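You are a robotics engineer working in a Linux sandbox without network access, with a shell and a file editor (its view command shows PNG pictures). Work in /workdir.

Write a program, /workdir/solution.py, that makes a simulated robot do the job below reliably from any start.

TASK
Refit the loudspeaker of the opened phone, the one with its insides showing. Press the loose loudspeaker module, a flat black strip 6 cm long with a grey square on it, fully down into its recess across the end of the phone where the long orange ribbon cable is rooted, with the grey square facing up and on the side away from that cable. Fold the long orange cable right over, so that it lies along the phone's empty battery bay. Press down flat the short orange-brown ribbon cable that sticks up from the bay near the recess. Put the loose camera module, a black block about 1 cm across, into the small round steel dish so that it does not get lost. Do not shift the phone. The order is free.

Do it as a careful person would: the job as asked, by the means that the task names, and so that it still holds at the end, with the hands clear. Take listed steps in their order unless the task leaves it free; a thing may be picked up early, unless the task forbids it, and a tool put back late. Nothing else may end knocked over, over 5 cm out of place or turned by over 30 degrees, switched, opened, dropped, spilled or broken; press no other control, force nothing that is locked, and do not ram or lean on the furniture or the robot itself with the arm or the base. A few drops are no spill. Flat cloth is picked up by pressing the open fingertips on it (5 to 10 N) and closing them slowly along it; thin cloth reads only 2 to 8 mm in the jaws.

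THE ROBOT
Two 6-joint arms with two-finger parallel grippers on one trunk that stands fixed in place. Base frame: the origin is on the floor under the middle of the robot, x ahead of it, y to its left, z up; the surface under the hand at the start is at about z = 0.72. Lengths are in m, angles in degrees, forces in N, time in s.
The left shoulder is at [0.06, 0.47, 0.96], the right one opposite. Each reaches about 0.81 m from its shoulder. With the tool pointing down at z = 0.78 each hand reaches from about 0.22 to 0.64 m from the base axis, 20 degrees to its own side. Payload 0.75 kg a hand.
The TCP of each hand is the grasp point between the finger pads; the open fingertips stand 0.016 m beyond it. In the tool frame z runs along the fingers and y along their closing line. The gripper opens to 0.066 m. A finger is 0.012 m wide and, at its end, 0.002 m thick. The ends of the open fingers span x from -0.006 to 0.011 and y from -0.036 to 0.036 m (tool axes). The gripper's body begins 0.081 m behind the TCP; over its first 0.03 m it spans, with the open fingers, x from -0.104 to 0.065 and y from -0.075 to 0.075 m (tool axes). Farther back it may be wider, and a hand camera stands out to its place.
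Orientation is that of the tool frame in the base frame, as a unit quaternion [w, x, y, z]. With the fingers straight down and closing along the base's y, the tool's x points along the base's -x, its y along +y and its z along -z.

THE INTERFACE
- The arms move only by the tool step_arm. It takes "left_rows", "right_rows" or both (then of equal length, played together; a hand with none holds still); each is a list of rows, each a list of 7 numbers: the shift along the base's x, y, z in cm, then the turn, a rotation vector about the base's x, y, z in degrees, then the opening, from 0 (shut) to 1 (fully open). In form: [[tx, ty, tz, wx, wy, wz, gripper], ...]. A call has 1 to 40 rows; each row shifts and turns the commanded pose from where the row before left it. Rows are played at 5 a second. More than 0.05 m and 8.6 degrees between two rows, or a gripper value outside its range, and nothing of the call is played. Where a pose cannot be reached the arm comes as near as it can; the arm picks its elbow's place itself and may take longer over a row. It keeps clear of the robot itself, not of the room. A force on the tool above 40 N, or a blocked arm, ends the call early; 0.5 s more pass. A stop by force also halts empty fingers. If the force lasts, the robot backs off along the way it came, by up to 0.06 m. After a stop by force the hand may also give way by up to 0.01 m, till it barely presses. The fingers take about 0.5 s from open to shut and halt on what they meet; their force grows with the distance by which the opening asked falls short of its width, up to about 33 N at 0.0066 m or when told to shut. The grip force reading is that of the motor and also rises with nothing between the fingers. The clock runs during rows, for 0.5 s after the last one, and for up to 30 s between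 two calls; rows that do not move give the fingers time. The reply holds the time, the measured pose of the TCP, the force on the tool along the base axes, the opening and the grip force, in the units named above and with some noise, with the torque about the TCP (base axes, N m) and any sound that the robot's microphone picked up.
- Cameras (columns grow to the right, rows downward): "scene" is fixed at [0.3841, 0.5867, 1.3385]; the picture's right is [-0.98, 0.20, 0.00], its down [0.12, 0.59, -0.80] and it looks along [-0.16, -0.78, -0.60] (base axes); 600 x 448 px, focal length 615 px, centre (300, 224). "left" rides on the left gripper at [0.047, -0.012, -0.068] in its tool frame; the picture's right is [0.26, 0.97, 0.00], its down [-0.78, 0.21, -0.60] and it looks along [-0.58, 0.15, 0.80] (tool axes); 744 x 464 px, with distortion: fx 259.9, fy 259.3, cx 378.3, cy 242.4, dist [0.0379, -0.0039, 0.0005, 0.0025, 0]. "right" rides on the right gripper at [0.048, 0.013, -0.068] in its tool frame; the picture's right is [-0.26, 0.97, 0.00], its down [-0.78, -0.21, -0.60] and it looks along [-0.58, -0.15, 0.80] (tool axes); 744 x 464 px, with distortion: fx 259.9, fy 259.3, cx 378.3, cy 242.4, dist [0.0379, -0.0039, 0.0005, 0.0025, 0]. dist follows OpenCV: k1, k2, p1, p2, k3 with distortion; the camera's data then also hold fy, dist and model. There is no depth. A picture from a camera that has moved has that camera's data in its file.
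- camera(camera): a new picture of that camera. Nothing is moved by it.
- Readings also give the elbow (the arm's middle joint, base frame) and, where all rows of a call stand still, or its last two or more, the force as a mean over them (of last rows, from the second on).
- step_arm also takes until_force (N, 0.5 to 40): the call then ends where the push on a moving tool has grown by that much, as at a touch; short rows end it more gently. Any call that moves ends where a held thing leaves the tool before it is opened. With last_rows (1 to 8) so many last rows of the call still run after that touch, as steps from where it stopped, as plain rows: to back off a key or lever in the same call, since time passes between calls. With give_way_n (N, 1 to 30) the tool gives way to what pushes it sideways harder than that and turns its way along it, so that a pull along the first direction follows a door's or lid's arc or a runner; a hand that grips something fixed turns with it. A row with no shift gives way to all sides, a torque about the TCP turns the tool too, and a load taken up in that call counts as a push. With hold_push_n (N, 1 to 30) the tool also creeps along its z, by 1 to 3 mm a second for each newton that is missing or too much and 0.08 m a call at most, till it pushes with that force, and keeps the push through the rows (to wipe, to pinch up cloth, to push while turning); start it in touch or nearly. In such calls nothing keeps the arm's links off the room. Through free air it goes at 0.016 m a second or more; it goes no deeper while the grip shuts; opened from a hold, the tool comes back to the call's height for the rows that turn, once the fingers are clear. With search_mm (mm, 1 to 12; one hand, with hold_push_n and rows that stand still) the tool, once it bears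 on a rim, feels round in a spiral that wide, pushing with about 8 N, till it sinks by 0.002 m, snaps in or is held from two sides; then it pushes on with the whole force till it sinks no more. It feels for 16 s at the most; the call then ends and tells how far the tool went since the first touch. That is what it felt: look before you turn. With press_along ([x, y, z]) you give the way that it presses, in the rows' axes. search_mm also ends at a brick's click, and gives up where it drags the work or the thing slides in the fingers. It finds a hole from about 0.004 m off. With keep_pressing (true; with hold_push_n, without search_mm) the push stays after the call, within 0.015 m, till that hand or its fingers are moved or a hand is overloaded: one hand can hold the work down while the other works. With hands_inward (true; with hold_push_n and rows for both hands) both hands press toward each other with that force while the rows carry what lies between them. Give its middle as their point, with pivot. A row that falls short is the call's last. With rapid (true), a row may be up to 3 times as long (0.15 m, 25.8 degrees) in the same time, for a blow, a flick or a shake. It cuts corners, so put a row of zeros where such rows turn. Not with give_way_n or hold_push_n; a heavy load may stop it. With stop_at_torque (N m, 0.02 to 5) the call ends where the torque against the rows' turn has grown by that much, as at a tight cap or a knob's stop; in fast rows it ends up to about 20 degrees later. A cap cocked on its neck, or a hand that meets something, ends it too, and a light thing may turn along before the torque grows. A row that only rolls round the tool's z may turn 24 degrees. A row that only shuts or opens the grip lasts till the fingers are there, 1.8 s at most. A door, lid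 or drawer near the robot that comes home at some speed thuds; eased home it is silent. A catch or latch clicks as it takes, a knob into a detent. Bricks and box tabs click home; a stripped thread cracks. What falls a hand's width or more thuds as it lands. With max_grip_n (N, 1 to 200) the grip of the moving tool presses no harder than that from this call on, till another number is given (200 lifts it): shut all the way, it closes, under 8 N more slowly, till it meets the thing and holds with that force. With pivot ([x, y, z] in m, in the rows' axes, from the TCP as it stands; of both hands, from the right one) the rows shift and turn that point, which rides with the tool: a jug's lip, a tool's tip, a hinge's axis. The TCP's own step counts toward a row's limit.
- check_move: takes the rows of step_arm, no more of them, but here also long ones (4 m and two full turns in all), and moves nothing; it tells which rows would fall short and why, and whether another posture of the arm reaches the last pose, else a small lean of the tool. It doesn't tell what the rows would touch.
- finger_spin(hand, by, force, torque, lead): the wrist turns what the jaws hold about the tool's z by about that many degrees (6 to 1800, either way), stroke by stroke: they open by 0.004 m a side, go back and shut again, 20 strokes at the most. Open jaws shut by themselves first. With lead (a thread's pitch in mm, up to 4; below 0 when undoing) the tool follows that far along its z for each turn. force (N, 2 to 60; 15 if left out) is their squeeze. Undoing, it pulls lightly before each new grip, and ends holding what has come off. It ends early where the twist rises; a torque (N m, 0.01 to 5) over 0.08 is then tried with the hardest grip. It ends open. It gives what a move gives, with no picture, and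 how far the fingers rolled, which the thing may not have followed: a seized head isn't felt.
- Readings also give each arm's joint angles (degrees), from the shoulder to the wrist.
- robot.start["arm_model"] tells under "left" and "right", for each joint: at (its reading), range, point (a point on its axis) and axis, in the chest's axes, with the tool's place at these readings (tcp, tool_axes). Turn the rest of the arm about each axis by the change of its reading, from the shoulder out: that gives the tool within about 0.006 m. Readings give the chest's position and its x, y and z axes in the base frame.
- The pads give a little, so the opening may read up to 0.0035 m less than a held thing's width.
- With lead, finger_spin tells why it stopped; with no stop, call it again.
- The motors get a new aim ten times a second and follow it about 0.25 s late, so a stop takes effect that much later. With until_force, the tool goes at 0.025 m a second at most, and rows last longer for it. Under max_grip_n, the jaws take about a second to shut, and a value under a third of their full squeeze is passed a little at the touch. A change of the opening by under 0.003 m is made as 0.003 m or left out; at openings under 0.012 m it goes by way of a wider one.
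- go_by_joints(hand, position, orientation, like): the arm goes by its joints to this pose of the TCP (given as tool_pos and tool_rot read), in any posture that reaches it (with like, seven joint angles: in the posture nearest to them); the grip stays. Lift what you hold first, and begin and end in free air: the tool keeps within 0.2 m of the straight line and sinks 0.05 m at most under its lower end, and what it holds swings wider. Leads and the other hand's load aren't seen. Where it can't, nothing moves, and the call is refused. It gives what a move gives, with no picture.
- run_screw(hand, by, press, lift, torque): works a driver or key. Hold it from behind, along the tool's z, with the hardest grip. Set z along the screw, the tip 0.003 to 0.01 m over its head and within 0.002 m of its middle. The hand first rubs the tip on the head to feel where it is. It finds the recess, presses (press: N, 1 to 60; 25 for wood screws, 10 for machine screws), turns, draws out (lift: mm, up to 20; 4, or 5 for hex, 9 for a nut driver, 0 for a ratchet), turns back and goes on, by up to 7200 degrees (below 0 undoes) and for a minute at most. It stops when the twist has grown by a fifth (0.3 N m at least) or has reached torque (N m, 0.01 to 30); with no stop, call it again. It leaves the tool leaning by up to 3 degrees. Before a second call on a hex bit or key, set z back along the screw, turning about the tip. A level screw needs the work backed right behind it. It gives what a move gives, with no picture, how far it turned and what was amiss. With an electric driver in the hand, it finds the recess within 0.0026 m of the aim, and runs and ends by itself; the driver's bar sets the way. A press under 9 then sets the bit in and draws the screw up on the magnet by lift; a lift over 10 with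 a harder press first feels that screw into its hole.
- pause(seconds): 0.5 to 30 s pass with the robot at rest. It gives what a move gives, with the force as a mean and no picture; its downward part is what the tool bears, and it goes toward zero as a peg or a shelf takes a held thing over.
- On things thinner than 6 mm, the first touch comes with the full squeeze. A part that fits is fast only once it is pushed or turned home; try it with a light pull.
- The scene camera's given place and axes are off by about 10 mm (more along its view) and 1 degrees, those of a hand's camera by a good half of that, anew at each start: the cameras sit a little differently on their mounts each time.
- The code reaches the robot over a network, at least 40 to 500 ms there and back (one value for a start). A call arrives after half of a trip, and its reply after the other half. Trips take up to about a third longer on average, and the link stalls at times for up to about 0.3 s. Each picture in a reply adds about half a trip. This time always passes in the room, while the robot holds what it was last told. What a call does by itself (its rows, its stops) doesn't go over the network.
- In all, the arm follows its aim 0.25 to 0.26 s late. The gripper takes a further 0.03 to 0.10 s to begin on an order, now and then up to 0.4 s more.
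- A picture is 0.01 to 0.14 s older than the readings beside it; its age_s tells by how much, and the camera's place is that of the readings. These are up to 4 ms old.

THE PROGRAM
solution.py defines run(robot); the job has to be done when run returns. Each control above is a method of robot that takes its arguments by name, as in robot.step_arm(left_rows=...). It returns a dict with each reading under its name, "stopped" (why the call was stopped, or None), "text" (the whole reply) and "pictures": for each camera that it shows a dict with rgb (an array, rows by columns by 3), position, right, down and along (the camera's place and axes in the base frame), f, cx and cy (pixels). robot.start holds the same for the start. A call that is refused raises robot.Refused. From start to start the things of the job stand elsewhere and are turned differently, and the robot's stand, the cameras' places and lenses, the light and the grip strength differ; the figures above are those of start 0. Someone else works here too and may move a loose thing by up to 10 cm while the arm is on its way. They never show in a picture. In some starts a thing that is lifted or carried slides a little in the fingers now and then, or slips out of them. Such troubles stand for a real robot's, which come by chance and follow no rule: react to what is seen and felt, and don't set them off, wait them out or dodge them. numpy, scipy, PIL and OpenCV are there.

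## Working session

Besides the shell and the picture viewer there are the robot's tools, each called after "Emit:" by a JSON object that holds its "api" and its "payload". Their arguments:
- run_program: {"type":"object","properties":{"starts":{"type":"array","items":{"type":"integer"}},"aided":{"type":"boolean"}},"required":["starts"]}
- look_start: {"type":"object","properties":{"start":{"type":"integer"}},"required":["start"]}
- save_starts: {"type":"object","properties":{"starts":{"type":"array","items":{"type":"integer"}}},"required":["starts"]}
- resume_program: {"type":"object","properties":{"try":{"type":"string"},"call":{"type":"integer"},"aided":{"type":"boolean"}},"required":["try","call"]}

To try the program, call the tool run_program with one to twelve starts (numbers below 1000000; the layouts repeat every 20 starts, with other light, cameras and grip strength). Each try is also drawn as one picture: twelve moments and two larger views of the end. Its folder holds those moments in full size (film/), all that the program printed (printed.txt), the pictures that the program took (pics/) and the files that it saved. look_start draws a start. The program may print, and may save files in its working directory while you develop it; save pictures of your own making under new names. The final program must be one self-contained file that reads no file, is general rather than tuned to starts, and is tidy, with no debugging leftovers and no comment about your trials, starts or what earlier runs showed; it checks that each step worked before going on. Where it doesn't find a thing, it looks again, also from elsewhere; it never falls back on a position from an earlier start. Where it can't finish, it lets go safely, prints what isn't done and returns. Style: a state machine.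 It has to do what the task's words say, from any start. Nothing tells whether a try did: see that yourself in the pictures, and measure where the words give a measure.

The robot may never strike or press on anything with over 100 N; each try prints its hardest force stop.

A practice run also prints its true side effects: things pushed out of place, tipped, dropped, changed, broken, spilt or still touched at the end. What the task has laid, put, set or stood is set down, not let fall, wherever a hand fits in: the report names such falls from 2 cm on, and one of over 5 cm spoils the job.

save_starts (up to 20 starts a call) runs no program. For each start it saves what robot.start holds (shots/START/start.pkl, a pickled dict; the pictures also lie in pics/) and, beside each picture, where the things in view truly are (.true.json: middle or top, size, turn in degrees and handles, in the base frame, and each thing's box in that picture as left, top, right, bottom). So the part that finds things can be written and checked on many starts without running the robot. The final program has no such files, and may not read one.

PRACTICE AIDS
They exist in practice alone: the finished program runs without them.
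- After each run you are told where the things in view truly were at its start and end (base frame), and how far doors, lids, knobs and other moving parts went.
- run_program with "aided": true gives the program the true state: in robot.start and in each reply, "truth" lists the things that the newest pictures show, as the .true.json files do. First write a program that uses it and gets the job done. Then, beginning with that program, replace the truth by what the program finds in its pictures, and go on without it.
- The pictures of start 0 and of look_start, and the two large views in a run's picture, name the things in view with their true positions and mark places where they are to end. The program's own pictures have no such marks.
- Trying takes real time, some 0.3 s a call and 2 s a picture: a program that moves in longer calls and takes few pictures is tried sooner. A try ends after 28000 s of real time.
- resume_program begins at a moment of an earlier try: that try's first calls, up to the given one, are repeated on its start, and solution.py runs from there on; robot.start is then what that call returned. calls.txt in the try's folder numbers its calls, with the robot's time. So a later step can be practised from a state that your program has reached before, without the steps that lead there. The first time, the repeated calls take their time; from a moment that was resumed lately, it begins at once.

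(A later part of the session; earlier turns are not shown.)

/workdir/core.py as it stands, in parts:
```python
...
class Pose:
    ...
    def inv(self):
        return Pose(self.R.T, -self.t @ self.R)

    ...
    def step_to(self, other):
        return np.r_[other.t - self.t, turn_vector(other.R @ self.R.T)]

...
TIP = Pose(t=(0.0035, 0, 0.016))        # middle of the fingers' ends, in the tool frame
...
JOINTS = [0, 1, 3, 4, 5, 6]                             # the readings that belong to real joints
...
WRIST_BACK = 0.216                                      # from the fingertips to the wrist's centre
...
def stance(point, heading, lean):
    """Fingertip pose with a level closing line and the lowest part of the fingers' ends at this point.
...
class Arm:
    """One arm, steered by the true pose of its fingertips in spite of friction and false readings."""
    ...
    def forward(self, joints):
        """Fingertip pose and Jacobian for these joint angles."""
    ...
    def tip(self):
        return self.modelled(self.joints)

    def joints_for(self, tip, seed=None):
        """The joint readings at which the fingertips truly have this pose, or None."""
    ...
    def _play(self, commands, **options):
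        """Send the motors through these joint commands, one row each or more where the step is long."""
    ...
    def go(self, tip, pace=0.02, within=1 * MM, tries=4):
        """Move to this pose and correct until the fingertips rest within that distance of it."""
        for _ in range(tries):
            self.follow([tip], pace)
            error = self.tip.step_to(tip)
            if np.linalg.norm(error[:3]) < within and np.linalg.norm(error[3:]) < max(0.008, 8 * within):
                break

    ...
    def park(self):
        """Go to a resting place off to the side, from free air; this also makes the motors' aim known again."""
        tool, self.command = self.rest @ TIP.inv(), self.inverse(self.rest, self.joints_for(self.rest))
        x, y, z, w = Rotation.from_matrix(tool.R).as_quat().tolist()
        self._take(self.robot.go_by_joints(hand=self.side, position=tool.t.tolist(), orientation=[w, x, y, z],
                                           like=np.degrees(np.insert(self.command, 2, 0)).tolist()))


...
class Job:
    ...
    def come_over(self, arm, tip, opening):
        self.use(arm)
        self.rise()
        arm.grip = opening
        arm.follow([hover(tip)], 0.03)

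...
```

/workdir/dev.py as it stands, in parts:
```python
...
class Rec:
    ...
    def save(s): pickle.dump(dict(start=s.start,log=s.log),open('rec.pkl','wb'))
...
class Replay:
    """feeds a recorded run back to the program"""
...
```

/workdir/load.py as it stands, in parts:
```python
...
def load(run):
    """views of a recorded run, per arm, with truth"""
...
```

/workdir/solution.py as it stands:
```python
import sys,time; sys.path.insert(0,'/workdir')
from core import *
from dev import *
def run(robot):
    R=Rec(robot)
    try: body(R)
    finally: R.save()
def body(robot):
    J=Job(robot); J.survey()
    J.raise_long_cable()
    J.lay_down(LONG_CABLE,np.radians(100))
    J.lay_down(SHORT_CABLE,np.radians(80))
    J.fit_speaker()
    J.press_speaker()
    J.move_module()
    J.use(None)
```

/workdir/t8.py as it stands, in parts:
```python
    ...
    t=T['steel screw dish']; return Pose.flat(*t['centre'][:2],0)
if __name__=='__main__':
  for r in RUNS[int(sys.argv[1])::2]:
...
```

View /workdir/v/m.png

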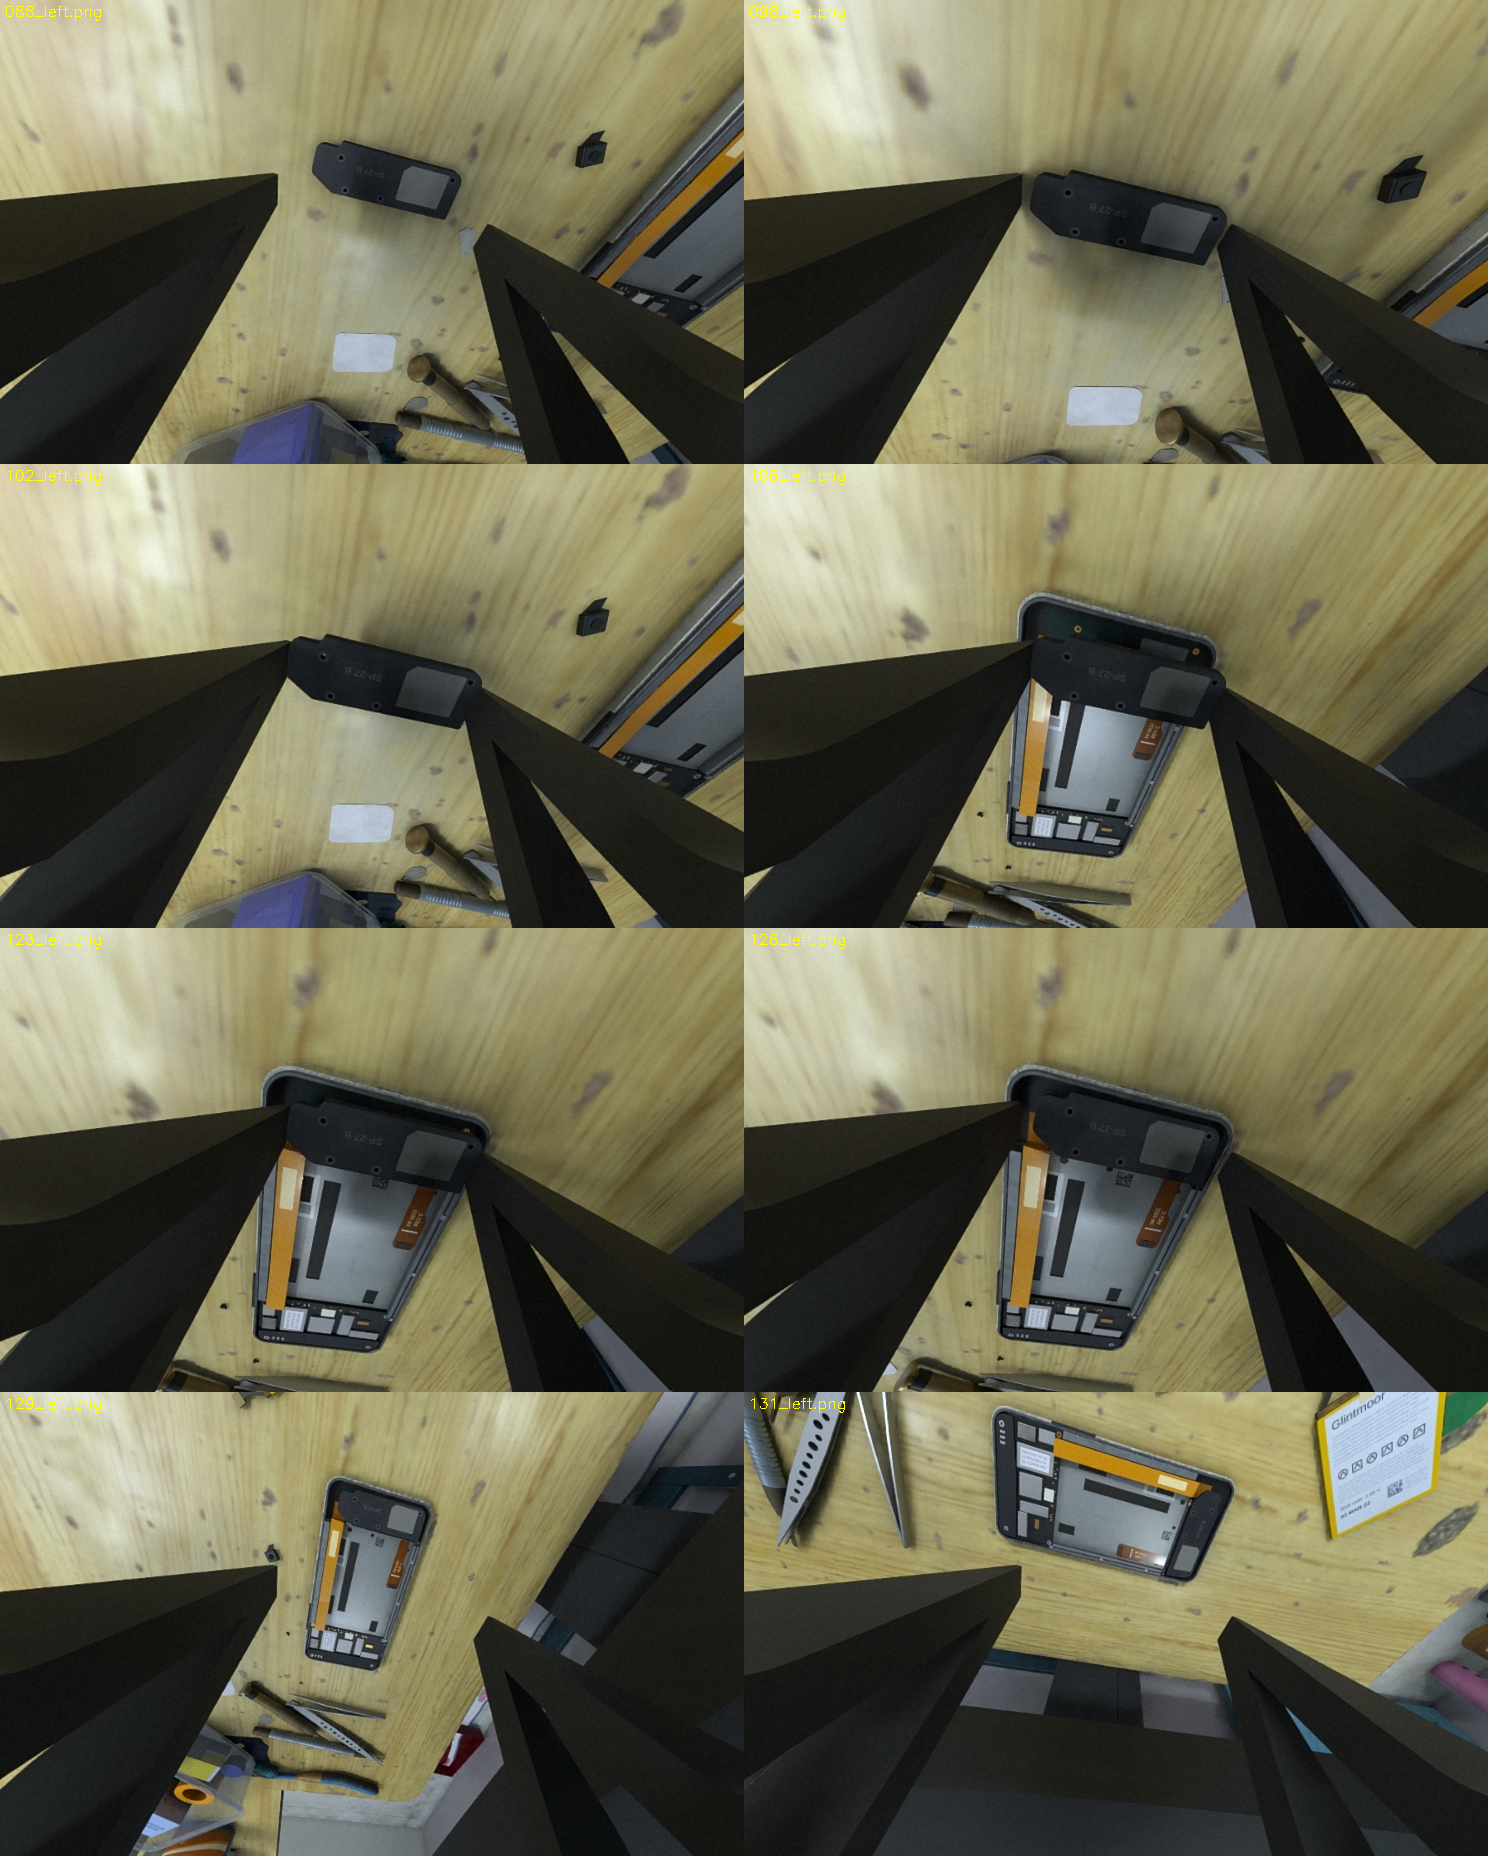

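```bash
cd /workdir && cat > rp.py <<'EOF'
"""replay a run with its own solution + current core, logging each step_arm: goal/command/reached"""
import sys,pickle,importlib.util,io,contextlib
import core,dev
from core import *
def replay(run,hook=None):
    spec=importlib.util.spec_from_file_location('sol',f'runs/{run}/solution.py'); m=importlib.util.module_from_spec(spec); spec.loader.exec_module(m)
    R=dev.Replay('runs/'+run)
    if hook: hook(R)
    try:
        with contextlib.redirect_stdout(io.StringIO()): m.body(R)
    except (dev.End,Failed) as e: print('end',e)
    return R
if __name__=='__main__':
    L=[]
    def hook(R):
        f=Arm.follow
        def follow(s,tips,pace=0.02,free=True):
            q0,tr=s.joints.copy(),s.trail.copy(); g=s.joints_for(tips[-1]); c0=s.command.copy()
            f(s,tips,pace,free)
            L.append(dict(n=R.n,side=s.side,q0=q0,goal=g,q=s.joints.copy(),cmd=s.command.copy(),c0=c0,trail=tr,err=s.tip.step_to(tips[-1]),free=free))
        Arm.follow=follow
    replay(sys.argv[1],hook)
    pickle.dump(L,open('v/L.pkl','wb'))
    for l in L:
        if l['n']>=int(sys.argv[2]):
            d=np.degrees
            print(l['n'],'move',d(l['goal']-l['q0']).round(2),'miss',d(l['q']-l['goal']).round(2),'mm',(l['err'][:3]*1000).round(1))
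            print('      sag',d(l['trail'][:,0]).round(2),'fr',d(l['trail'][:,1]).round(2))
EOF
python3 rp.py 014_start7 72
```

```text
end the left arm was stopped: stopped in row 6 (left hand): the force on the tool passed its limit at 52 N (the readings are from after the stop); the commanded pose is now the measured one
72 move [ 0.03 -0.45  0.66 -0.04 -0.55 -0.08] miss [-0.02  0.32  0.24 -0.04 -0.21 -0.13] mm [ 1.1 -1.5  4.5]
      sag [ 0.02  1.57  0.39 -0.03 -0.05  0.12] fr [0.07 1.15 0.32 0.08 0.1  0.08]
73 move [ 0.02  0.35 -0.4   0.05 -0.3   0.09] miss [-0.06 -0.21  0.35  0.12 -0.71 -0.  ] mm [-1.4  0.9 -0.6]
      sag [ 0.01  1.72  0.49 -0.04 -0.12  0.08] fr [0.07 1.29 0.25 0.08 0.1  0.08]
79 move [-0.01 -2.79  0.44 -0.08  2.35  0.19] miss [-0.06 -0.16  0.37 -0.02  0.03 -0.23] mm [ 0.7 -1.5  0.4]
      sag [ 0.01  1.72  0.49 -0.04 -0.12  0.08] fr [0.07 1.29 0.25 0.08 0.1  0.08]
81 move [16.61 -7.25 14.58 -1.18 -8.04 15.01] miss [-0.11 -0.19 -0.26  0.1  -0.2  -0.12] mm [-2.2  2.2 -3.3]
      sag [ 0.01  1.66  0.67 -0.05 -0.1  -0.04] fr [0.07 1.26 0.2  0.08 0.1  0.1 ]
82 move [ 0.11  0.19  0.26 -0.1   0.2   0.12] miss [ 0.02  0.48 -0.49 -0.09  0.68  0.19] mm [ 0.7 -1.3  2.5]
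      sag [-0.09  1.48  0.42  0.05 -0.29 -0.15] fr [0.07 1.25 0.21 0.08 0.1  0.1 ]
85 move [-0.11  0.52  1.26  0.1  -2.74 -0.57] miss [ 0.1   0.14 -0.25  0.06  0.28  0.52] mm [1.1 0.6 0.2]
      sag [-0.08  1.72  0.17  0.    0.05 -0.05] fr [0.07 1.06 0.21 0.08 0.1  0.1 ]
86 move [-0.1  -0.14  0.25 -0.06 -0.28 -0.52] miss [ 0.16 -0.22  0.6  -0.19 -0.26  0.17] mm [ 1.8 -1.1  0.8]
      sag [-0.03  1.78  0.04  0.03  0.18  0.22] fr [0.08 1.04 0.21 0.08 0.13 0.16]
87 move [-0.16  0.22 -0.6   0.19  0.26 -0.17] miss [-0.   -0.17 -0.11  0.05  0.35 -0.06] mm [ 0.2  0.1 -2.1]
      sag [ 0.03  1.7   0.27 -0.04  0.09  0.28] fr [0.09 0.98 0.21 0.08 0.11 0.18]
88 move [ 0.    0.17  0.11 -0.05 -0.35  0.06] miss [-0.   -0.19 -0.17  0.2  -0.07 -0.06] mm [-0.5  2.1 -2.8]
      sag [ 0.03  1.65  0.23 -0.02  0.22  0.26] fr [0.09 1.01 0.18 0.08 0.1  0.18]
89 move [ 0.    0.19  0.17 -0.2   0.07  0.06] miss [ 0.07  0.38 -0.25 -0.19 -0.01  0.19] mm [0.  0.1 2.6]
      sag [0.03 1.6  0.18 0.04 0.2  0.24] fr [0.09 1.04 0.2  0.09 0.1  0.18]
90 move [-0.07 -0.38  0.25  0.19  0.01 -0.19] miss [ 0.04  0.13  0.53  0.07 -0.21 -0.32] mm [ 2.1 -2.2  3.8]
      sag [ 0.03  1.68  0.12 -0.01  0.2   0.29] fr [0.09 0.99 0.21 0.08 0.11 0.17]
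93 move [-0.1   0.42 -0.81  0.1   0.14  0.33] miss [ 0.1  -0.35 -0.14 -0.11  0.28  0.37] mm [-0.1  1.4 -4.1]
      sag [0.04 1.72 0.25 0.01 0.2  0.2 ] fr [0.09 1.02 0.19 0.08 0.11 0.14]
94 move [-0.1   0.35  0.14  0.11 -0.28 -0.37] miss [ 0.04 -0.27  0.34 -0.08 -0.38 -0.08] mm [-0.1  0.4 -1.1]
      sag [ 0.07  1.63  0.2  -0.02  0.28  0.31] fr [0.09 1.08 0.17 0.08 0.1  0.12]
95 move [-0.04  0.27 -0.34  0.08  0.38  0.08] miss [-0.12  0.11 -0.16  0.17  0.16 -0.18] mm [-0.5 -0.4  0.3]
      sag [ 0.08  1.57  0.29 -0.04  0.17  0.29] fr [0.09 1.12 0.14 0.09 0.1  0.11]
96 move [ 0.12 -0.11  0.16 -0.17 -0.16  0.18] miss [-0.11  0.23 -0.42 -0.22 -0.09  0.02] mm [-2.6  0.8  0.2]
      sag [0.05 1.59 0.25 0.   0.21 0.24] fr [0.09 1.1  0.13 0.08 0.1  0.12]
97 move [ 0.11 -0.23  0.42  0.22  0.09 -0.02] miss [-0.04  0.17  0.09  0.05 -0.13 -0.06] mm [ 0.1 -0.8  2.1]
      sag [ 0.01  1.66  0.14 -0.06  0.19  0.24] fr [0.1  1.16 0.16 0.08 0.1  0.12]
98 move [ 0.04 -0.17 -0.09 -0.05  0.13  0.06] miss [ 0.08 -0.16  0.38 -0.06 -0.43  0.1 ] mm [0.5 0.2 0.2]
      sag [ 0.    1.7   0.16 -0.05  0.15  0.24] fr [0.1  1.19 0.15 0.08 0.11 0.12]
103 move [ -0.52 -11.96  -0.45  -0.29  12.42   0.22] miss [-0.11 -0.49  0.68  0.   -0.14 -0.07] mm [ 0.1 -2.2 -1.1]
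      sag [ 0.02  1.67  0.27 -0.07  0.05  0.27] fr [0.1  1.16 0.19 0.08 0.13 0.12]
105 move [  -1.18   -4.06    7.58   -2.62    0.64 -270.71] miss [ 0.18  0.43 -0.91  0.    0.01 -0.01] mm [-0.8  4.3 -0.6]
      sag [-0.08  1.26  0.88 -0.07 -0.08  0.2 ] fr [0.1  1.13 0.2  0.08 0.14 0.12]
107 move [  2.94  11.15 -20.78   0.05  10.21   3.19] miss [-0.02 -0.14  0.52  0.11 -0.01  0.13] mm [ 1.2 -1.7  1.3]
      sag [ 0.07  1.58  0.18 -0.06 -0.07  0.19] fr [0.1  1.16 0.25 0.08 0.14 0.12]
108 move [  0.09   8.87   4.06  -0.08 -13.31  -0.14] miss [ 0.1   0.48 -0.86 -0.35  0.31 -0.11] mm [-1.1  1.5  0.6]
      sag [ 0.04  1.46  0.67  0.04 -0.07  0.31] fr [0.1  1.18 0.26 0.08 0.14 0.12]
109 move [-0.1  -0.48  0.86  0.35 -0.31  0.11] miss [-0.12  0.15  0.04  0.15 -0.12 -0.08] mm [-0.4 -0.6  1.7]
      sag [ 0.14  1.87 -0.11 -0.27  0.2   0.21] fr [0.1  1.14 0.25 0.08 0.15 0.11]
110 move [ 0.12 -0.15 -0.04 -0.15  0.12  0.08] miss [ 0.01 -0.2   0.29  0.04 -0.09 -0.03] mm [ 0.5 -0.4 -0.5]
      sag [ 0.08  1.95 -0.09 -0.2   0.14  0.17] fr [0.09 1.21 0.24 0.08 0.15 0.12]
111 move [-0.    1.4  -0.46 -0.03 -0.94  0.03] miss [ 0.03 -0.39  0.4   0.06 -0.26  0.07] mm [ 0.4  0.5 -1.9]
      sag [ 0.08  1.89  0.01 -0.19  0.1   0.16] fr [0.09 1.16 0.28 0.08 0.17 0.13]
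```

```bash
cd /workdir && cat > t15.py <<'EOF'
import sys; from rp import *
L=[]
def hook(R):
    f=Arm._play
    def play(s,commands,**o):
        q0,c0=s.joints.copy(),s.command.copy(); t0=s.reply['time_s']
        f(s,commands,**o)
        L.append(dict(n=R.n,side=s.side,q0=q0,c0=c0,cmds=np.array(commands),q=s.joints.copy(),force=s.force,dt=s.reply['time_s']-t0))
    Arm._play=play
replay(sys.argv[1],hook)
pickle.dump(L,open(f'v/P_{sys.argv[1]}.pkl','wb'))
EOF
python3 t15.py 014_start7; python3 - <<'EOF'
import pickle,numpy as np
np.set_printoptions(suppress=True,linewidth=200,precision=2)
L=pickle.load(open('/workdir/v/P_014_start7.pkl','rb')); d=np.degrees
for j in (1,2,4):
    print('joint',j)
    ref=[l for l in L if l['n']==81][0]['q'][j]
    for l in L:
        if 81<=l['n']<=98: print(l['n'],'q0 %.2f c0 %.2f'%(d(l['q0'][j]-ref),d(l['c0'][j]-ref)),'cmds',d(l['cmds'][-5:,j]-ref),'-> q %.2f'%d(l['q'][j]-ref),' q-peak %.2f q-last %.2f'%(d(l['q'][j]-l['cmds'][-2,j]),d(l['q'][j]-l['cmds'][-1,j])))
EOF
```

```text
end the left arm was stopped: stopped in row 6 (left hand): the force on the tool passed its limit at 52 N (the readings are from after the stop); the commanded pose is now the measured one
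joint 1
81 q0 7.44 c0 5.75 cmds [-2.62 -2.72 -2.72 -2.72 -1.84] -> q 0.00  q-peak 2.72 q-last 1.84
82 q0 0.00 c0 -1.84 cmds [-0.04 -0.04 -0.04 -0.92] -> q 0.67  q-peak 0.71 q-last 1.59
85 q0 0.53 c0 -0.92 cmds [ 0.12  0.39  0.39  0.39 -0.35] -> q 1.19  q-peak 0.80 q-last 1.54
86 q0 1.19 c0 -0.35 cmds [-1.76 -1.76 -1.76 -1.04] -> q 0.83  q-peak 2.59 q-last 1.87
87 q0 0.83 c0 -1.04 cmds [ 0.33  0.33  0.33 -0.35] -> q 0.88  q-peak 0.55 q-last 1.23
88 q0 0.88 c0 -0.35 cmds [ 0.41  0.41  0.41 -0.29] -> q 0.86  q-peak 0.44 q-last 1.15
89 q0 0.86 c0 -0.29 cmds [ 0.49  0.49  0.49 -0.24] -> q 1.43  q-peak 0.95 q-last 1.67
90 q0 1.43 c0 -0.24 cmds [-1.62 -1.62 -1.62 -0.93] -> q 1.18  q-peak 2.80 q-last 2.11
93 q0 1.07 c0 -0.93 cmds [0.79 0.79 0.79 0.08] -> q 1.14  q-peak 0.35 q-last 1.06
94 q0 1.14 c0 0.08 cmds [0.76 0.94 0.94 0.94 0.19] -> q 1.22  q-peak 0.28 q-last 1.03
95 q0 1.22 c0 0.19 cmds [1.04 1.04 1.04 0.26] -> q 1.60  q-peak 0.56 q-last 1.34
96 q0 1.60 c0 0.26 cmds [-1.2  -1.2  -1.2  -0.43] -> q 1.72  q-peak 2.92 q-last 2.15
97 q0 1.72 c0 -0.43 cmds [-1.33 -1.33 -1.33 -0.52] -> q 1.66  q-peak 2.99 q-last 2.18
98 q0 1.66 c0 -0.52 cmds [-1.4  -1.4  -1.4  -0.57] -> q 1.33  q-peak 2.73 q-last 1.90
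joint 2
81 q0 -14.33 c0 -15.50 cmds [-0.41 -0.2  -0.2  -0.2  -0.26] -> q 0.00  q-peak 0.20 q-last 0.26
82 q0 0.00 c0 -0.26 cmds [ 0.04  0.04  0.04 -0.02] -> q -0.23  q-peak -0.28 q-last -0.22
85 q0 0.06 c0 -0.02 cmds [0.74 1.36 1.36 1.36 1.29] -> q 1.06  q-peak -0.29 q-last -0.23
86 q0 1.06 c0 1.29 cmds [1.49 1.49 1.49 1.42] -> q 1.92  q-peak 0.43 q-last 0.50
87 q0 1.92 c0 1.42 cmds [0.84 0.84 0.84 0.9 ] -> q 1.21  q-peak 0.37 q-last 0.31
88 q0 1.21 c0 0.90 cmds [1.27 1.27 1.27 1.22] -> q 1.15  q-peak -0.12 q-last -0.07
89 q0 1.15 c0 1.22 cmds [1.33 1.33 1.33 1.27] -> q 1.07  q-peak -0.27 q-last -0.21
90 q0 1.07 c0 1.27 cmds [1.41 1.41 1.41 1.35] -> q 1.84  q-peak 0.43 q-last 0.50
93 q0 2.08 c0 1.35 cmds [0.83 0.83 0.83 0.89] -> q 1.13  q-peak 0.30 q-last 0.24
94 q0 1.13 c0 0.89 cmds [1.17 1.24 1.24 1.24 1.19] -> q 1.61  q-peak 0.37 q-last 0.42
95 q0 1.61 c0 1.19 cmds [0.84 0.84 0.84 0.88] -> q 1.12  q-peak 0.28 q-last 0.24
96 q0 1.12 c0 0.88 cmds [1.15 1.15 1.15 1.11] -> q 0.85  q-peak -0.30 q-last -0.26
97 q0 0.85 c0 1.11 cmds [1.29 1.29 1.29 1.25] -> q 1.36  q-peak 0.07 q-last 0.12
98 q0 1.36 c0 1.25 cmds [0.96 0.96 0.96 1.  ] -> q 1.65  q-peak 0.69 q-last 0.65
joint 4
81 q0 8.24 c0 8.65 cmds [0.35 0.2  0.2  0.2  0.2 ] -> q 0.00  q-peak -0.20 q-last -0.20
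82 q0 0.00 c0 0.20 cmds [0.6 0.6 0.6 0.6] -> q 0.88  q-peak 0.28 q-last 0.28
85 q0 0.81 c0 0.60 cmds [-0.72 -2.09 -2.09 -2.09 -2.09] -> q -1.65  q-peak 0.43 q-last 0.43
86 q0 -1.65 c0 -2.09 cmds [-2.24 -2.24 -2.24 -2.24] -> q -2.19  q-peak 0.05 q-last 0.05
87 q0 -2.19 c0 -2.24 cmds [-1.91 -1.91 -1.91 -1.91] -> q -1.58  q-peak 0.33 q-last 0.33
88 q0 -1.58 c0 -1.91 cmds [-2.25 -2.25 -2.25 -2.25] -> q -2.00  q-peak 0.26 q-last 0.26
89 q0 -2.00 c0 -2.25 cmds [-2.03 -2.03 -2.03 -2.03] -> q -1.95  q-peak 0.08 q-last 0.08
90 q0 -1.95 c0 -2.03 cmds [-2.13 -2.13 -2.13 -2.13] -> q -2.14  q-peak -0.01 q-last -0.01
93 q0 -2.44 c0 -2.13 cmds [-2.39 -2.39 -2.39 -2.39] -> q -2.02  q-peak 0.37 q-last 0.37
94 q0 -2.02 c0 -2.39 cmds [-2.54 -2.68 -2.68 -2.68 -2.68] -> q -2.68  q-peak 0.00 q-last 0.00
95 q0 -2.68 c0 -2.68 cmds [-2.36 -2.36 -2.36 -2.36] -> q -2.14  q-peak 0.23 q-last 0.23
96 q0 -2.14 c0 -2.36 cmds [-2.62 -2.62 -2.62 -2.62] -> q -2.39  q-peak 0.22 q-last 0.22
97 q0 -2.39 c0 -2.62 cmds [-2.38 -2.38 -2.38 -2.38] -> q -2.43  q-peak -0.05 q-last -0.05
98 q0 -2.43 c0 -2.38 cmds [-2.34 -2.34 -2.34 -2.34] -> q -2.73  q-peak -0.39 q-last -0.39
```

```bash
cd /workdir && cat > t16.py <<'EOF'
import pickle,numpy as np,sys
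from core import *
import dev
run=sys.argv[1]
L=pickle.load(open(f'/workdir/v/P_{run}.pkl','rb')); d=np.degrees
R=dev.Replay('runs/'+run); A={s:Arm(R,s) for s in ('left','right')}
rows=[]
for l in L:
    if not int(sys.argv[2])<=l['n']<=int(sys.argv[3]): continue
    a=A[l['side']]; r=R.rec[l['n']-1][2]
    tip,J=a.forward(l['q']); tool=tip@TIP.inv()
    F=np.array(r[a.side+'_ft_force']); T=np.array(r[a.side+'_ft_torque'])
    Tt=T+np.cross(tool.t-tip.t,F)
    tau=J.T@np.r_[F,Tt]
    wc=tip@(-Z*WRIST_BACK); Jw=J[:3]+np.cross(J[3:].T,wc-tip.t).T
    tw=Jw[:,:3].T@F
    coarse=np.array(r[a.side+'_joint angles'])[JOINTS]
    print(l['n'],'q-cmd',d(l['q']-l['cmds'][-1]).round(2),'tauW',tw.round(2),'tau',tau.round(2),'fine-coarse',(d(l['q'])-coarse).round(2))
EOF
python3 t16.py 014_start7 70 117
```

```text
70 q-cmd [ 0.11  1.03  1.04 -0.07 -0.4   0.07] tauW [-0.14 -0.61  1.11] tau [ 0.07  2.58  4.29 -0.2   3.17  0.06] fine-coarse [-0.04 -0.04  0.07  0.01 -0.05  0.  ]
71 q-cmd [0.07 1.53 0.18 0.08 0.2  0.08] tauW [ 0.49 -0.03  1.9 ] tau [ 0.86  4.14  6.07 -0.09  4.17 -0.  ] fine-coarse [ 0.   -0.    0.06 -0.04 -0.06 -0.04]
72 q-cmd [-0.07  2.23  0.4   0.02 -0.15  0.07] tauW [-0.56  2.71  0.95] tau [-0.56  1.76  0.   -0.28 -0.94 -0.1 ] fine-coarse [ 0.01 -0.03  0.06 -0.12 -0.12  0.15]
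73 q-cmd [-0.05  0.22  1.09  0.01 -0.72  0.  ] tauW [-0.39 -2.16 -1.8 ] tau [-0.44 -3.55 -3.19 -0.1  -1.39 -0.08] fine-coarse [-0.03  0.01 -0.09  0.05  0.16  0.04]
74 q-cmd [-0.04  0.26  0.67  0.13 -0.2   0.01] tauW [ 0.4  -2.6   1.17] tau [0.88 2.59 6.36 0.04 5.19 0.  ] fine-coarse [-0.02 -0.04  0.19  0.05 -0.19  0.04]
75 q-cmd [-0.05 -0.02  0.55  0.16 -0.34 -0.02] tauW [ 0.13 -5.71 -4.73] tau [-0.09 -9.6  -8.61  0.34 -3.89 -0.11] fine-coarse [-0.03 -0.1   0.16  0.06 -0.11 -0.08]
76 q-cmd [ 0.01  1.91  0.04 -0.06  0.26  0.12] tauW [0.31 0.79 0.92] tau [ 0.45  1.76  1.9  -0.11  0.98 -0.06] fine-coarse [ 0.07  0.18 -0.38 -0.06  0.36  0.06]
78 q-cmd [ 0.01  1.65  0.57 -0.03 -0.24  0.07] tauW [ 0.38 -0.02  0.58] tau [ 0.49  1.04  1.64 -0.03  1.06 -0.01] fine-coarse [ 0.07  0.02 -0.05 -0.04 -0.03  0.01]
79 q-cmd [-0.05  1.96  0.69  0.02 -0.19 -0.23] tauW [0.14 2.12 2.1 ] tau [ 0.33  4.22  4.2  -0.08  2.11 -0.  ] fine-coarse [ 0.    0.08 -0.14  0.06  0.04 -0.13]
81 q-cmd [-0.17  1.84  0.26  0.13 -0.2  -0.25] tauW [-0.27  0.8  -0.06] tau [-0.33  0.42 -0.44  0.04 -0.38  0.04] fine-coarse [ 0.08 -0.03  0.17  0.01 -0.12 -0.03]
82 q-cmd [-0.14  1.59 -0.22  0.04  0.28 -0.06] tauW [-0.85 -0.62  0.62] tau [-0.77  0.55  1.79 -0.25  1.15 -0.02] fine-coarse [ 0.    0.04 -0.07 -0.08  0.17  0.08]
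85 q-cmd [ 0.09  1.54 -0.23 -0.02  0.43  0.57] tauW [ 0.38  0.28 -1.15] tau [ 0.28 -1.65 -3.09  0.08 -1.92 -0.03] fine-coarse [ 0.03 -0.04  0.03  0.09  0.03  0.02]
86 q-cmd [ 0.21  1.87  0.5  -0.08  0.05  0.55] tauW [0.68 2.17 0.7 ] tau [ 0.59  1.45 -0.02  0.28 -0.7   0.06] fine-coarse [ 0.08 -0.   -0.01 -0.16  0.09  0.16]
87 q-cmd [ 0.12  1.23  0.31 -0.06  0.33  0.4 ] tauW [ 0.01 -0.25  2.09] tau [ 0.22  2.87  5.21 -0.15  3.11  0.  ] fine-coarse [ 0.02  0.05 -0.12  0.09  0.01 -0.06]
88 q-cmd [ 0.03  1.15 -0.07  0.25  0.26  0.02] tauW [ 0.21 -1.54 -0.64] tau [ 0.28 -1.07 -0.17  0.01  0.46 -0.03] fine-coarse [ 0.02  0.03  0.02  0.13 -0.01 -0.07]
89 q-cmd [ 0.1   1.67 -0.21 -0.06  0.08  0.24] tauW [ 0.19 -0.27 -1.2 ] tau [ 0.15 -1.63 -2.57  0.04 -1.36 -0.04] fine-coarse [-0.01  0.1  -0.07  0.04  0.04 -0.02]
90 q-cmd [ 0.16  2.11  0.5  -0.02 -0.01  0.14] tauW [ 0.06  1.23 -0.23] tau [-0.    0.29 -1.17 -0.02 -0.94 -0.  ] fine-coarse [0.07 0.04 0.01 0.01 0.05 0.07]
93 q-cmd [ 0.23  1.06  0.24 -0.17  0.37  0.43] tauW [-0.09 -0.86  2.05] tau [ 0.22  2.72  5.63 -0.25  3.56 -0.08] fine-coarse [ 0.06  0.01 -0.   -0.05 -0.04  0.13]
94 q-cmd [ 0.2   1.03  0.42 -0.19  0.    0.35] tauW [ 0.03 -0.66  0.82] tau [0.07 0.9  2.37 0.01 1.54 0.07] fine-coarse [ 0.01 -0.01 -0.02 -0.03  0.01 -0.01]
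95 q-cmd [0.05 1.34 0.24 0.04 0.23 0.  ] tauW [ 0.5  -0.25  2.09] tau [ 0.78  2.84  5.17 -0.06  3.09 -0.05] fine-coarse [ 0.04 -0.13  0.18  0.02 -0.15 -0.01]
96 q-cmd [-0.15  2.15 -0.26 -0.14  0.22  0.14] tauW [-0.06  1.59 -0.31] tau [-0.18  0.03 -1.87  0.06 -1.55  0.02] fine-coarse [ 0.06 -0.01 -0.08  0.03  0.09 -0.01]
97 q-cmd [-0.13  2.18  0.12 -0.09 -0.05  0.18] tauW [-0.35  1.66 -2.22] tau [-0.73 -2.65 -6.53  0.07 -4.3   0.07] fine-coarse [ 0.03  0.03 -0.17  0.    0.06  0.01]
98 q-cmd [-0.03  1.9   0.65 -0.03 -0.39  0.22] tauW [-0.43  1.84 -0.86] tau [-0.55 -0.5  -3.21 -0.15 -2.33 -0.06] fine-coarse [ 0.04  0.    0.12 -0.   -0.14 -0.03]
101 q-cmd [ 0.04  1.96  0.34 -0.26  0.12  0.43] tauW [-0.54  1.95  2.22] tau [-0.47  3.63  3.9  -0.2   1.67  0.02] fine-coarse [ 0.01  0.06 -0.09 -0.13  0.16  0.07]
103 q-cmd [ 0.01  1.53  1.08  0.01 -0.23  0.08] tauW [-0.26  1.66  2.5 ] tau [-0.12  3.85  4.68 -0.15  2.2   0.  ] fine-coarse [ 0.04  0.02 -0.09 -0.   -0.01  0.01]
105 q-cmd [ 0.2   2.03 -0.17  0.01  0.07  0.31] tauW [-0.37  1.61 -1.72] tau [-0.55 -1.58 -4.91 -0.02 -3.19  0.  ] fine-coarse [ 0.04  0.1  -0.23  0.13  0.23 -0.14]
107 q-cmd [-0.06  1.09  0.87 -0.03 -0.21  0.2 ] tauW [-0.06 -0.12  1.65] tau [ 0.14  3.13  4.9  -0.06  3.26 -0.01] fine-coarse [ 0.04  0.01 -0.02  0.03  0.01  0.02]
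108 q-cmd [ 0.05  1.6  -0.01 -0.24  0.37  0.32] tauW [ 0.05 -0.35  0.54] tau [ 0.12  0.95  1.84  0.08  1.3  -0.01] fine-coarse [ 0.03  0.07 -0.11 -0.11  0.01  0.16]
109 q-cmd [ 0.12  2.36 -0.24 -0.2   0.23  0.02] tauW [-0.05  2.63  0.79] tau [-0.13  1.47 -0.37  0.04 -1.16  0.02] fine-coarse [ 0.01  0.14 -0.32 -0.01  0.28 -0.  ]
110 q-cmd [-0.    2.11  0.38 -0.09 -0.1   0.02] tauW [-0.26  2.14 -1.44] tau [-0.46 -2.35 -5.93 -0.05 -4.49 -0.04] fine-coarse [ 0.04  0.09 -0.06  0.08  0.12 -0.05]
111 q-cmd [ 0.12  0.34  0.69 -0.05  0.    0.1 ] tauW [ 0.1  -2.18  1.63] tau [ 0.36  2.43  6.24 -0.07  4.6  -0.01] fine-coarse [ 0.07  0.09 -0.12  0.01  0.11  0.05]
112 q-cmd [ 0.1   0.07  0.56  0.04 -0.33  0.05] tauW [ 0.13 -4.01 -2.25] tau [ 0.12 -4.18 -2.43  0.   -0.19  0.  ] fine-coarse [ 0.05  0.02 -0.07 -0.02  0.08  0.1 ]
113 q-cmd [ 0.13 -2.24 -0.45  0.02 -0.2  -0.01] tauW [ -0.18 -13.93  -6.99] tau [ -0.14 -14.06  -7.12  -0.04  -0.17  -0.05] fine-coarse [-0.02  0.   -0.06  0.02 -0.01  0.04]
114 q-cmd [ 0.12  0.4  -0.11 -0.05  0.36  0.01] tauW [-0.32 -4.59 -0.55] tau [-0.17 -1.38  2.66 -0.21  3.19  0.01] fine-coarse [ 0.07  0.05 -0.04  0.    0.07  0.05]
115 q-cmd [ 0.14 -3.9  -1.37  0.04  0.04  0.01] tauW [  0.64 -18.75  -7.81] tau [  0.8  -16.57  -5.62   0.19   2.14  -0.04] fine-coarse [-0.01  0.13 -0.31 -0.09  0.16  0.06]
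116 q-cmd [ 0.06  0.41  0.17  0.13  0.03 -0.14] tauW [ 0.69 -3.41  0.18] tau [ 0.89 -0.36  3.22  0.13  3.04 -0.02] fine-coarse [ 0.01  0.06 -0.26 -0.02  0.14  0.11]
```

```bash
cd /workdir && cat > solution.py <<'EOF'
import sys,time; sys.path.insert(0,'/workdir')
from core import *
from dev import *
def run(robot):
    R=Rec(robot)
    try: body(R)
    finally: R.save()
def body(robot):
    J=Job(robot)
    for a in J.arms: a.park()
    arm=J.arms[0]
    pose=stance((0.342,-0.028,0.85),np.radians(-90),np.radians(5))
    J.come_over(arm,pose,0.066); arm.go(pose)
    out=[]
    def step(j,deg,rows=1):
        c=arm.command.copy(); c[j]+=np.radians(deg); arm._play([c]*rows)
        r=arm.reply
        out.append(dict(j=j,cmd=c,fine=arm.joints.copy(),coarse=np.radians(r['left_joint angles'])[JOINTS],pos=r['left_tool_pos'],F=r['left_ft_force'],T=r['left_ft_torque'],t=r['time_s']))
    for k in range(8): step(0,0)
    for j,deg in ((4,0.1),(3,0.15),(0,0.05),(2,0.12),(1,0.3)):
        for sign in (1,-1,-1,1):
            for k in range(8): step(j,sign*deg)
    for k in range(12): step(1,(1.8,0,-1.8,0)[k%4],2)
    pickle.dump(out,open('out.pkl','wb'))
EOF
```

```text
(no output)
```

Emit:
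{"api": "run_program", "payload": {"starts": [7]}}

```text
start 7: the program ran to its end; ended at 204 s after 188 calls; force stops 0; side effects: none; picture: runs/015_start7/film.png
truly, at the start (base frame, m): old loudspeaker module middle [0.487, 0.05, 0.722], turned -90.0 degrees; phone speaker seat top [0.342, -0.028, 0.722], turned -92.0 degrees; wide orange flat cable middle [0.375, -0.025, 0.742], turned to 60.0 degrees (shut 0.0, open 180.0); short brown flat cable middle [0.321, -0.002, 0.738], turned to 52.0 degrees (shut 0.0, open 100.0); front camera module middle [0.415, 0.019, 0.722], turned 119.0 degrees; steel screw dish middle [0.524, -0.124, 0.728], turned 141.0 degrees; wide cable plug middle [0.389, -0.062, 0.791], turned to -11.0 degrees (shut -25.0, open 1.0); fine tweezer leaf middle [0.335, 0.168, 0.724], turned to 8.2 degrees (shut 0.0, open 8.0); fine tweezers middle [0.343, 0.175, 0.724], turned 1.0 degrees; wide cable middle middle [0.382, -0.042, 0.768], turned to -7.1 degrees (shut -25.0, open 1.0); opened phone middle [0.346, 0.033, 0.724], turned -92.0 degrees; precision screwdriver middle [0.389, 0.194, 0.726], turned -37.0 degrees; perforated tweezer leaf middle [0.341, 0.207, 0.726], turned to 1.7 degrees (shut 0.0, open 2.0); perforated tweezers middle [0.333, 0.212, 0.723], turned 147.0 degrees; swivel cap middle [0.435, 0.158, 0.728], turned to 0.0 degrees (shut 0.0, open 360.0); ribbed pry tool middle [0.351, 0.235, 0.724], turned 171.0 degrees
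truly, at the end (base frame, m): old loudspeaker module middle [0.487, 0.05, 0.722], turned -90.0 degrees; phone speaker seat top [0.342, -0.028, 0.722], turned -92.0 degrees; wide orange flat cable middle [0.375, -0.025, 0.742], turned to 60.0 degrees (shut 0.0, open 180.0); short brown flat cable middle [0.321, -0.002, 0.738], turned to 52.0 degrees (shut 0.0, open 100.0); front camera module middle [0.415, 0.019, 0.722], turned 119.0 degrees; steel screw dish middle [0.524, -0.124, 0.728], turned 141.0 degrees; wide cable plug middle [0.389, -0.062, 0.791], turned to -11.0 degrees (shut -25.0, open 1.0); wide cable middle middle [0.382, -0.042, 0.768], turned to -7.1 degrees (shut -25.0, open 1.0); opened phone middle [0.346, 0.033, 0.724], turned -92.0 degrees; old phone battery lead middle [0.43, -0.065, 0.723], turned to -0.1 degrees (shut -10.0, open 170.0); old phone battery middle [0.408, -0.116, 0.722], turned -136.0 degrees; small steel bracket middle [0.442, 0.07, 0.72], turned -90.0 degrees; old phone battery pull tab middle [0.436, -0.144, 0.722], turned to -9.0 degrees (shut -9.0, open 180.0); fine tweezer leaf middle [0.335, 0.168, 0.724], turned to 8.2 degrees (shut 0.0, open 8.0); fine tweezers middle [0.343, 0.175, 0.724], turned 1.0 degrees; swivel cap middle [0.435, 0.158, 0.728], turned to 0.0 degrees (shut 0.0, open 360.0)
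truly, parts that move: wide orange flat cable turns from 0 (shut) to 180 (open) degrees: 60 at the start, 60 to 60 on the way, 60 at the end; short brown flat cable turns from 0 (shut) to 100 (open) degrees: 52 at the start, 52 to 52 on the way, 52 at the end; wide cable plug turns from -25 (shut) to 1 (open) degrees: -11 at the start, -11 to -11 on the way, -11 at the end; fine tweezer leaf turns from 0 (shut) to 8 (open) degrees: 8.2 at the start, 8.2 to 8.2 on the way, 8.2 at the end; wide cable middle turns from -25 (shut) to 1 (open) degrees: -7.1 at the start, -7.1 to -7.1 on the way, -7.1 at the end; perforated tweezer leaf turns from 0 (shut) to 2 (open) degrees: 1.7 at the start, 1.7 to 1.7 on the way, 1.7 at the end; swivel cap turns from 0 (shut) to 360 (open) degrees: 0 at the start, 0 to 0 on the way, 0 at the end; screen cleaner spray trigger turns from 0 (shut) to 20 (open) degrees: -0 at the start, -0 to -0 on the way, -0 at the end
```

```bash
cd /workdir && cat plot.py | head -30; python3 - <<'EOF'
import pickle,numpy as np,cv2
O=pickle.load(open('runs/015_start7/out.pkl','rb')); d=np.degrees
cmd=d(np.array([o['cmd'] for o in O])); co=d(np.array([o['coarse'] for o in O])); fi=d(np.array([o['fine'] for o in O])); F=np.array([o['F'] for o in O]); P=np.array([o['pos'] for o in O])*1000
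W,H=1500,170
img=np.full((H*7,W,3),255,np.uint8)
def line(k,y,col,rng):
    pts=np.c_[20+np.arange(len(y))*(W-40)/len(y),k*H+H/2-y/rng*H/2].astype(np.int32)
    cv2.polylines(img,[pts],False,col,1,cv2.LINE_AA)
    for p in pts: cv2.circle(img,tuple(map(int,p)),2,col,-1)
for k,(j,rng) in enumerate(((0,0.6),(1,2.6),(2,1.3),(3,1.5),(4,1.3))):
    cv2.line(img,(0,k*H),(W,k*H),(0,0,0)); cv2.putText(img,f'j{j} +-{rng}',(5,k*H+15),0,0.5,(0,0,0))
    line(k,cmd[:,j]-cmd[0,j],(255,0,0),rng); line(k,co[:,j]-co[0,j],(0,0,255),rng); line(k,fi[:,j]-co[0,j],(0,170,0),rng)
cv2.line(img,(0,5*H),(W,5*H),(0,0,0)); cv2.line(img,(0,6*H),(W,6*H),(0,0,0))
for c,col in enumerate(((0,0,255),(0,170,0),(255,0,0))): line(5,F[:,c],col,20); line(6,P[:,c]-P[0,c],col,8)
cv2.imwrite('v/p.png',img)
EOF
```

```text
import numpy as np,cv2
COL=[(200,0,0),(0,0,220),(0,150,0),(150,0,150),(0,140,200),(90,90,90),(200,150,0)]
def plot(series,title='',w=520,h=340,equal=False):
    im=np.full((h,w,3),255,np.uint8)
    X=np.concatenate([np.asarray(s[0],float) for s in series]); Y=np.concatenate([np.asarray(s[1],float) for s in series])
    x0,x1,y0,y1=X.min(),X.max()+1e-9,Y.min(),Y.max()+1e-9
    f=lambda x,y:(int(45+(x-x0)/(x1-x0)*(w-55)),int(h-22-(y-y0)/(y1-y0)*(h-45)))
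    def ticks(a,b):
        s=10**np.floor(np.log10((b-a)/4)); s*=[k for k in (1,2,5,10) if (b-a)/(s*k)<9][0]; return np.arange(np.ceil(a/s)*s,b,s)
    for t in ticks(x0,x1): cv2.line(im,f(t,y0),f(t,y1),(220,)*3); cv2.putText(im,f'{t:.4g}' if abs(t)>1e-9 else '0',(f(t,y0)[0]-10,h-6),0,.38,(0,0,0))
    for t in ticks(y0,y1): cv2.line(im,f(x0,t),f(x1,t),(220,)*3); cv2.putText(im,f'{t:.4g}' if abs(t)>1e-9 else '0',(2,f(x0,t)[1]+4),0,.38,(0,0,0))
    for k,s in enumerate(series):
        p=[f(a,b) for a,b in zip(s[0],s[1])]
        for i,a in enumerate(p):
            cv2.circle(im,a,2,COL[k%7],-1)
            if i and len(s)==2: cv2.line(im,p[i-1],a,COL[k%7],1,16)
    cv2.putText(im,title,(50,14),0,.45,(0,0,0)); return im
```

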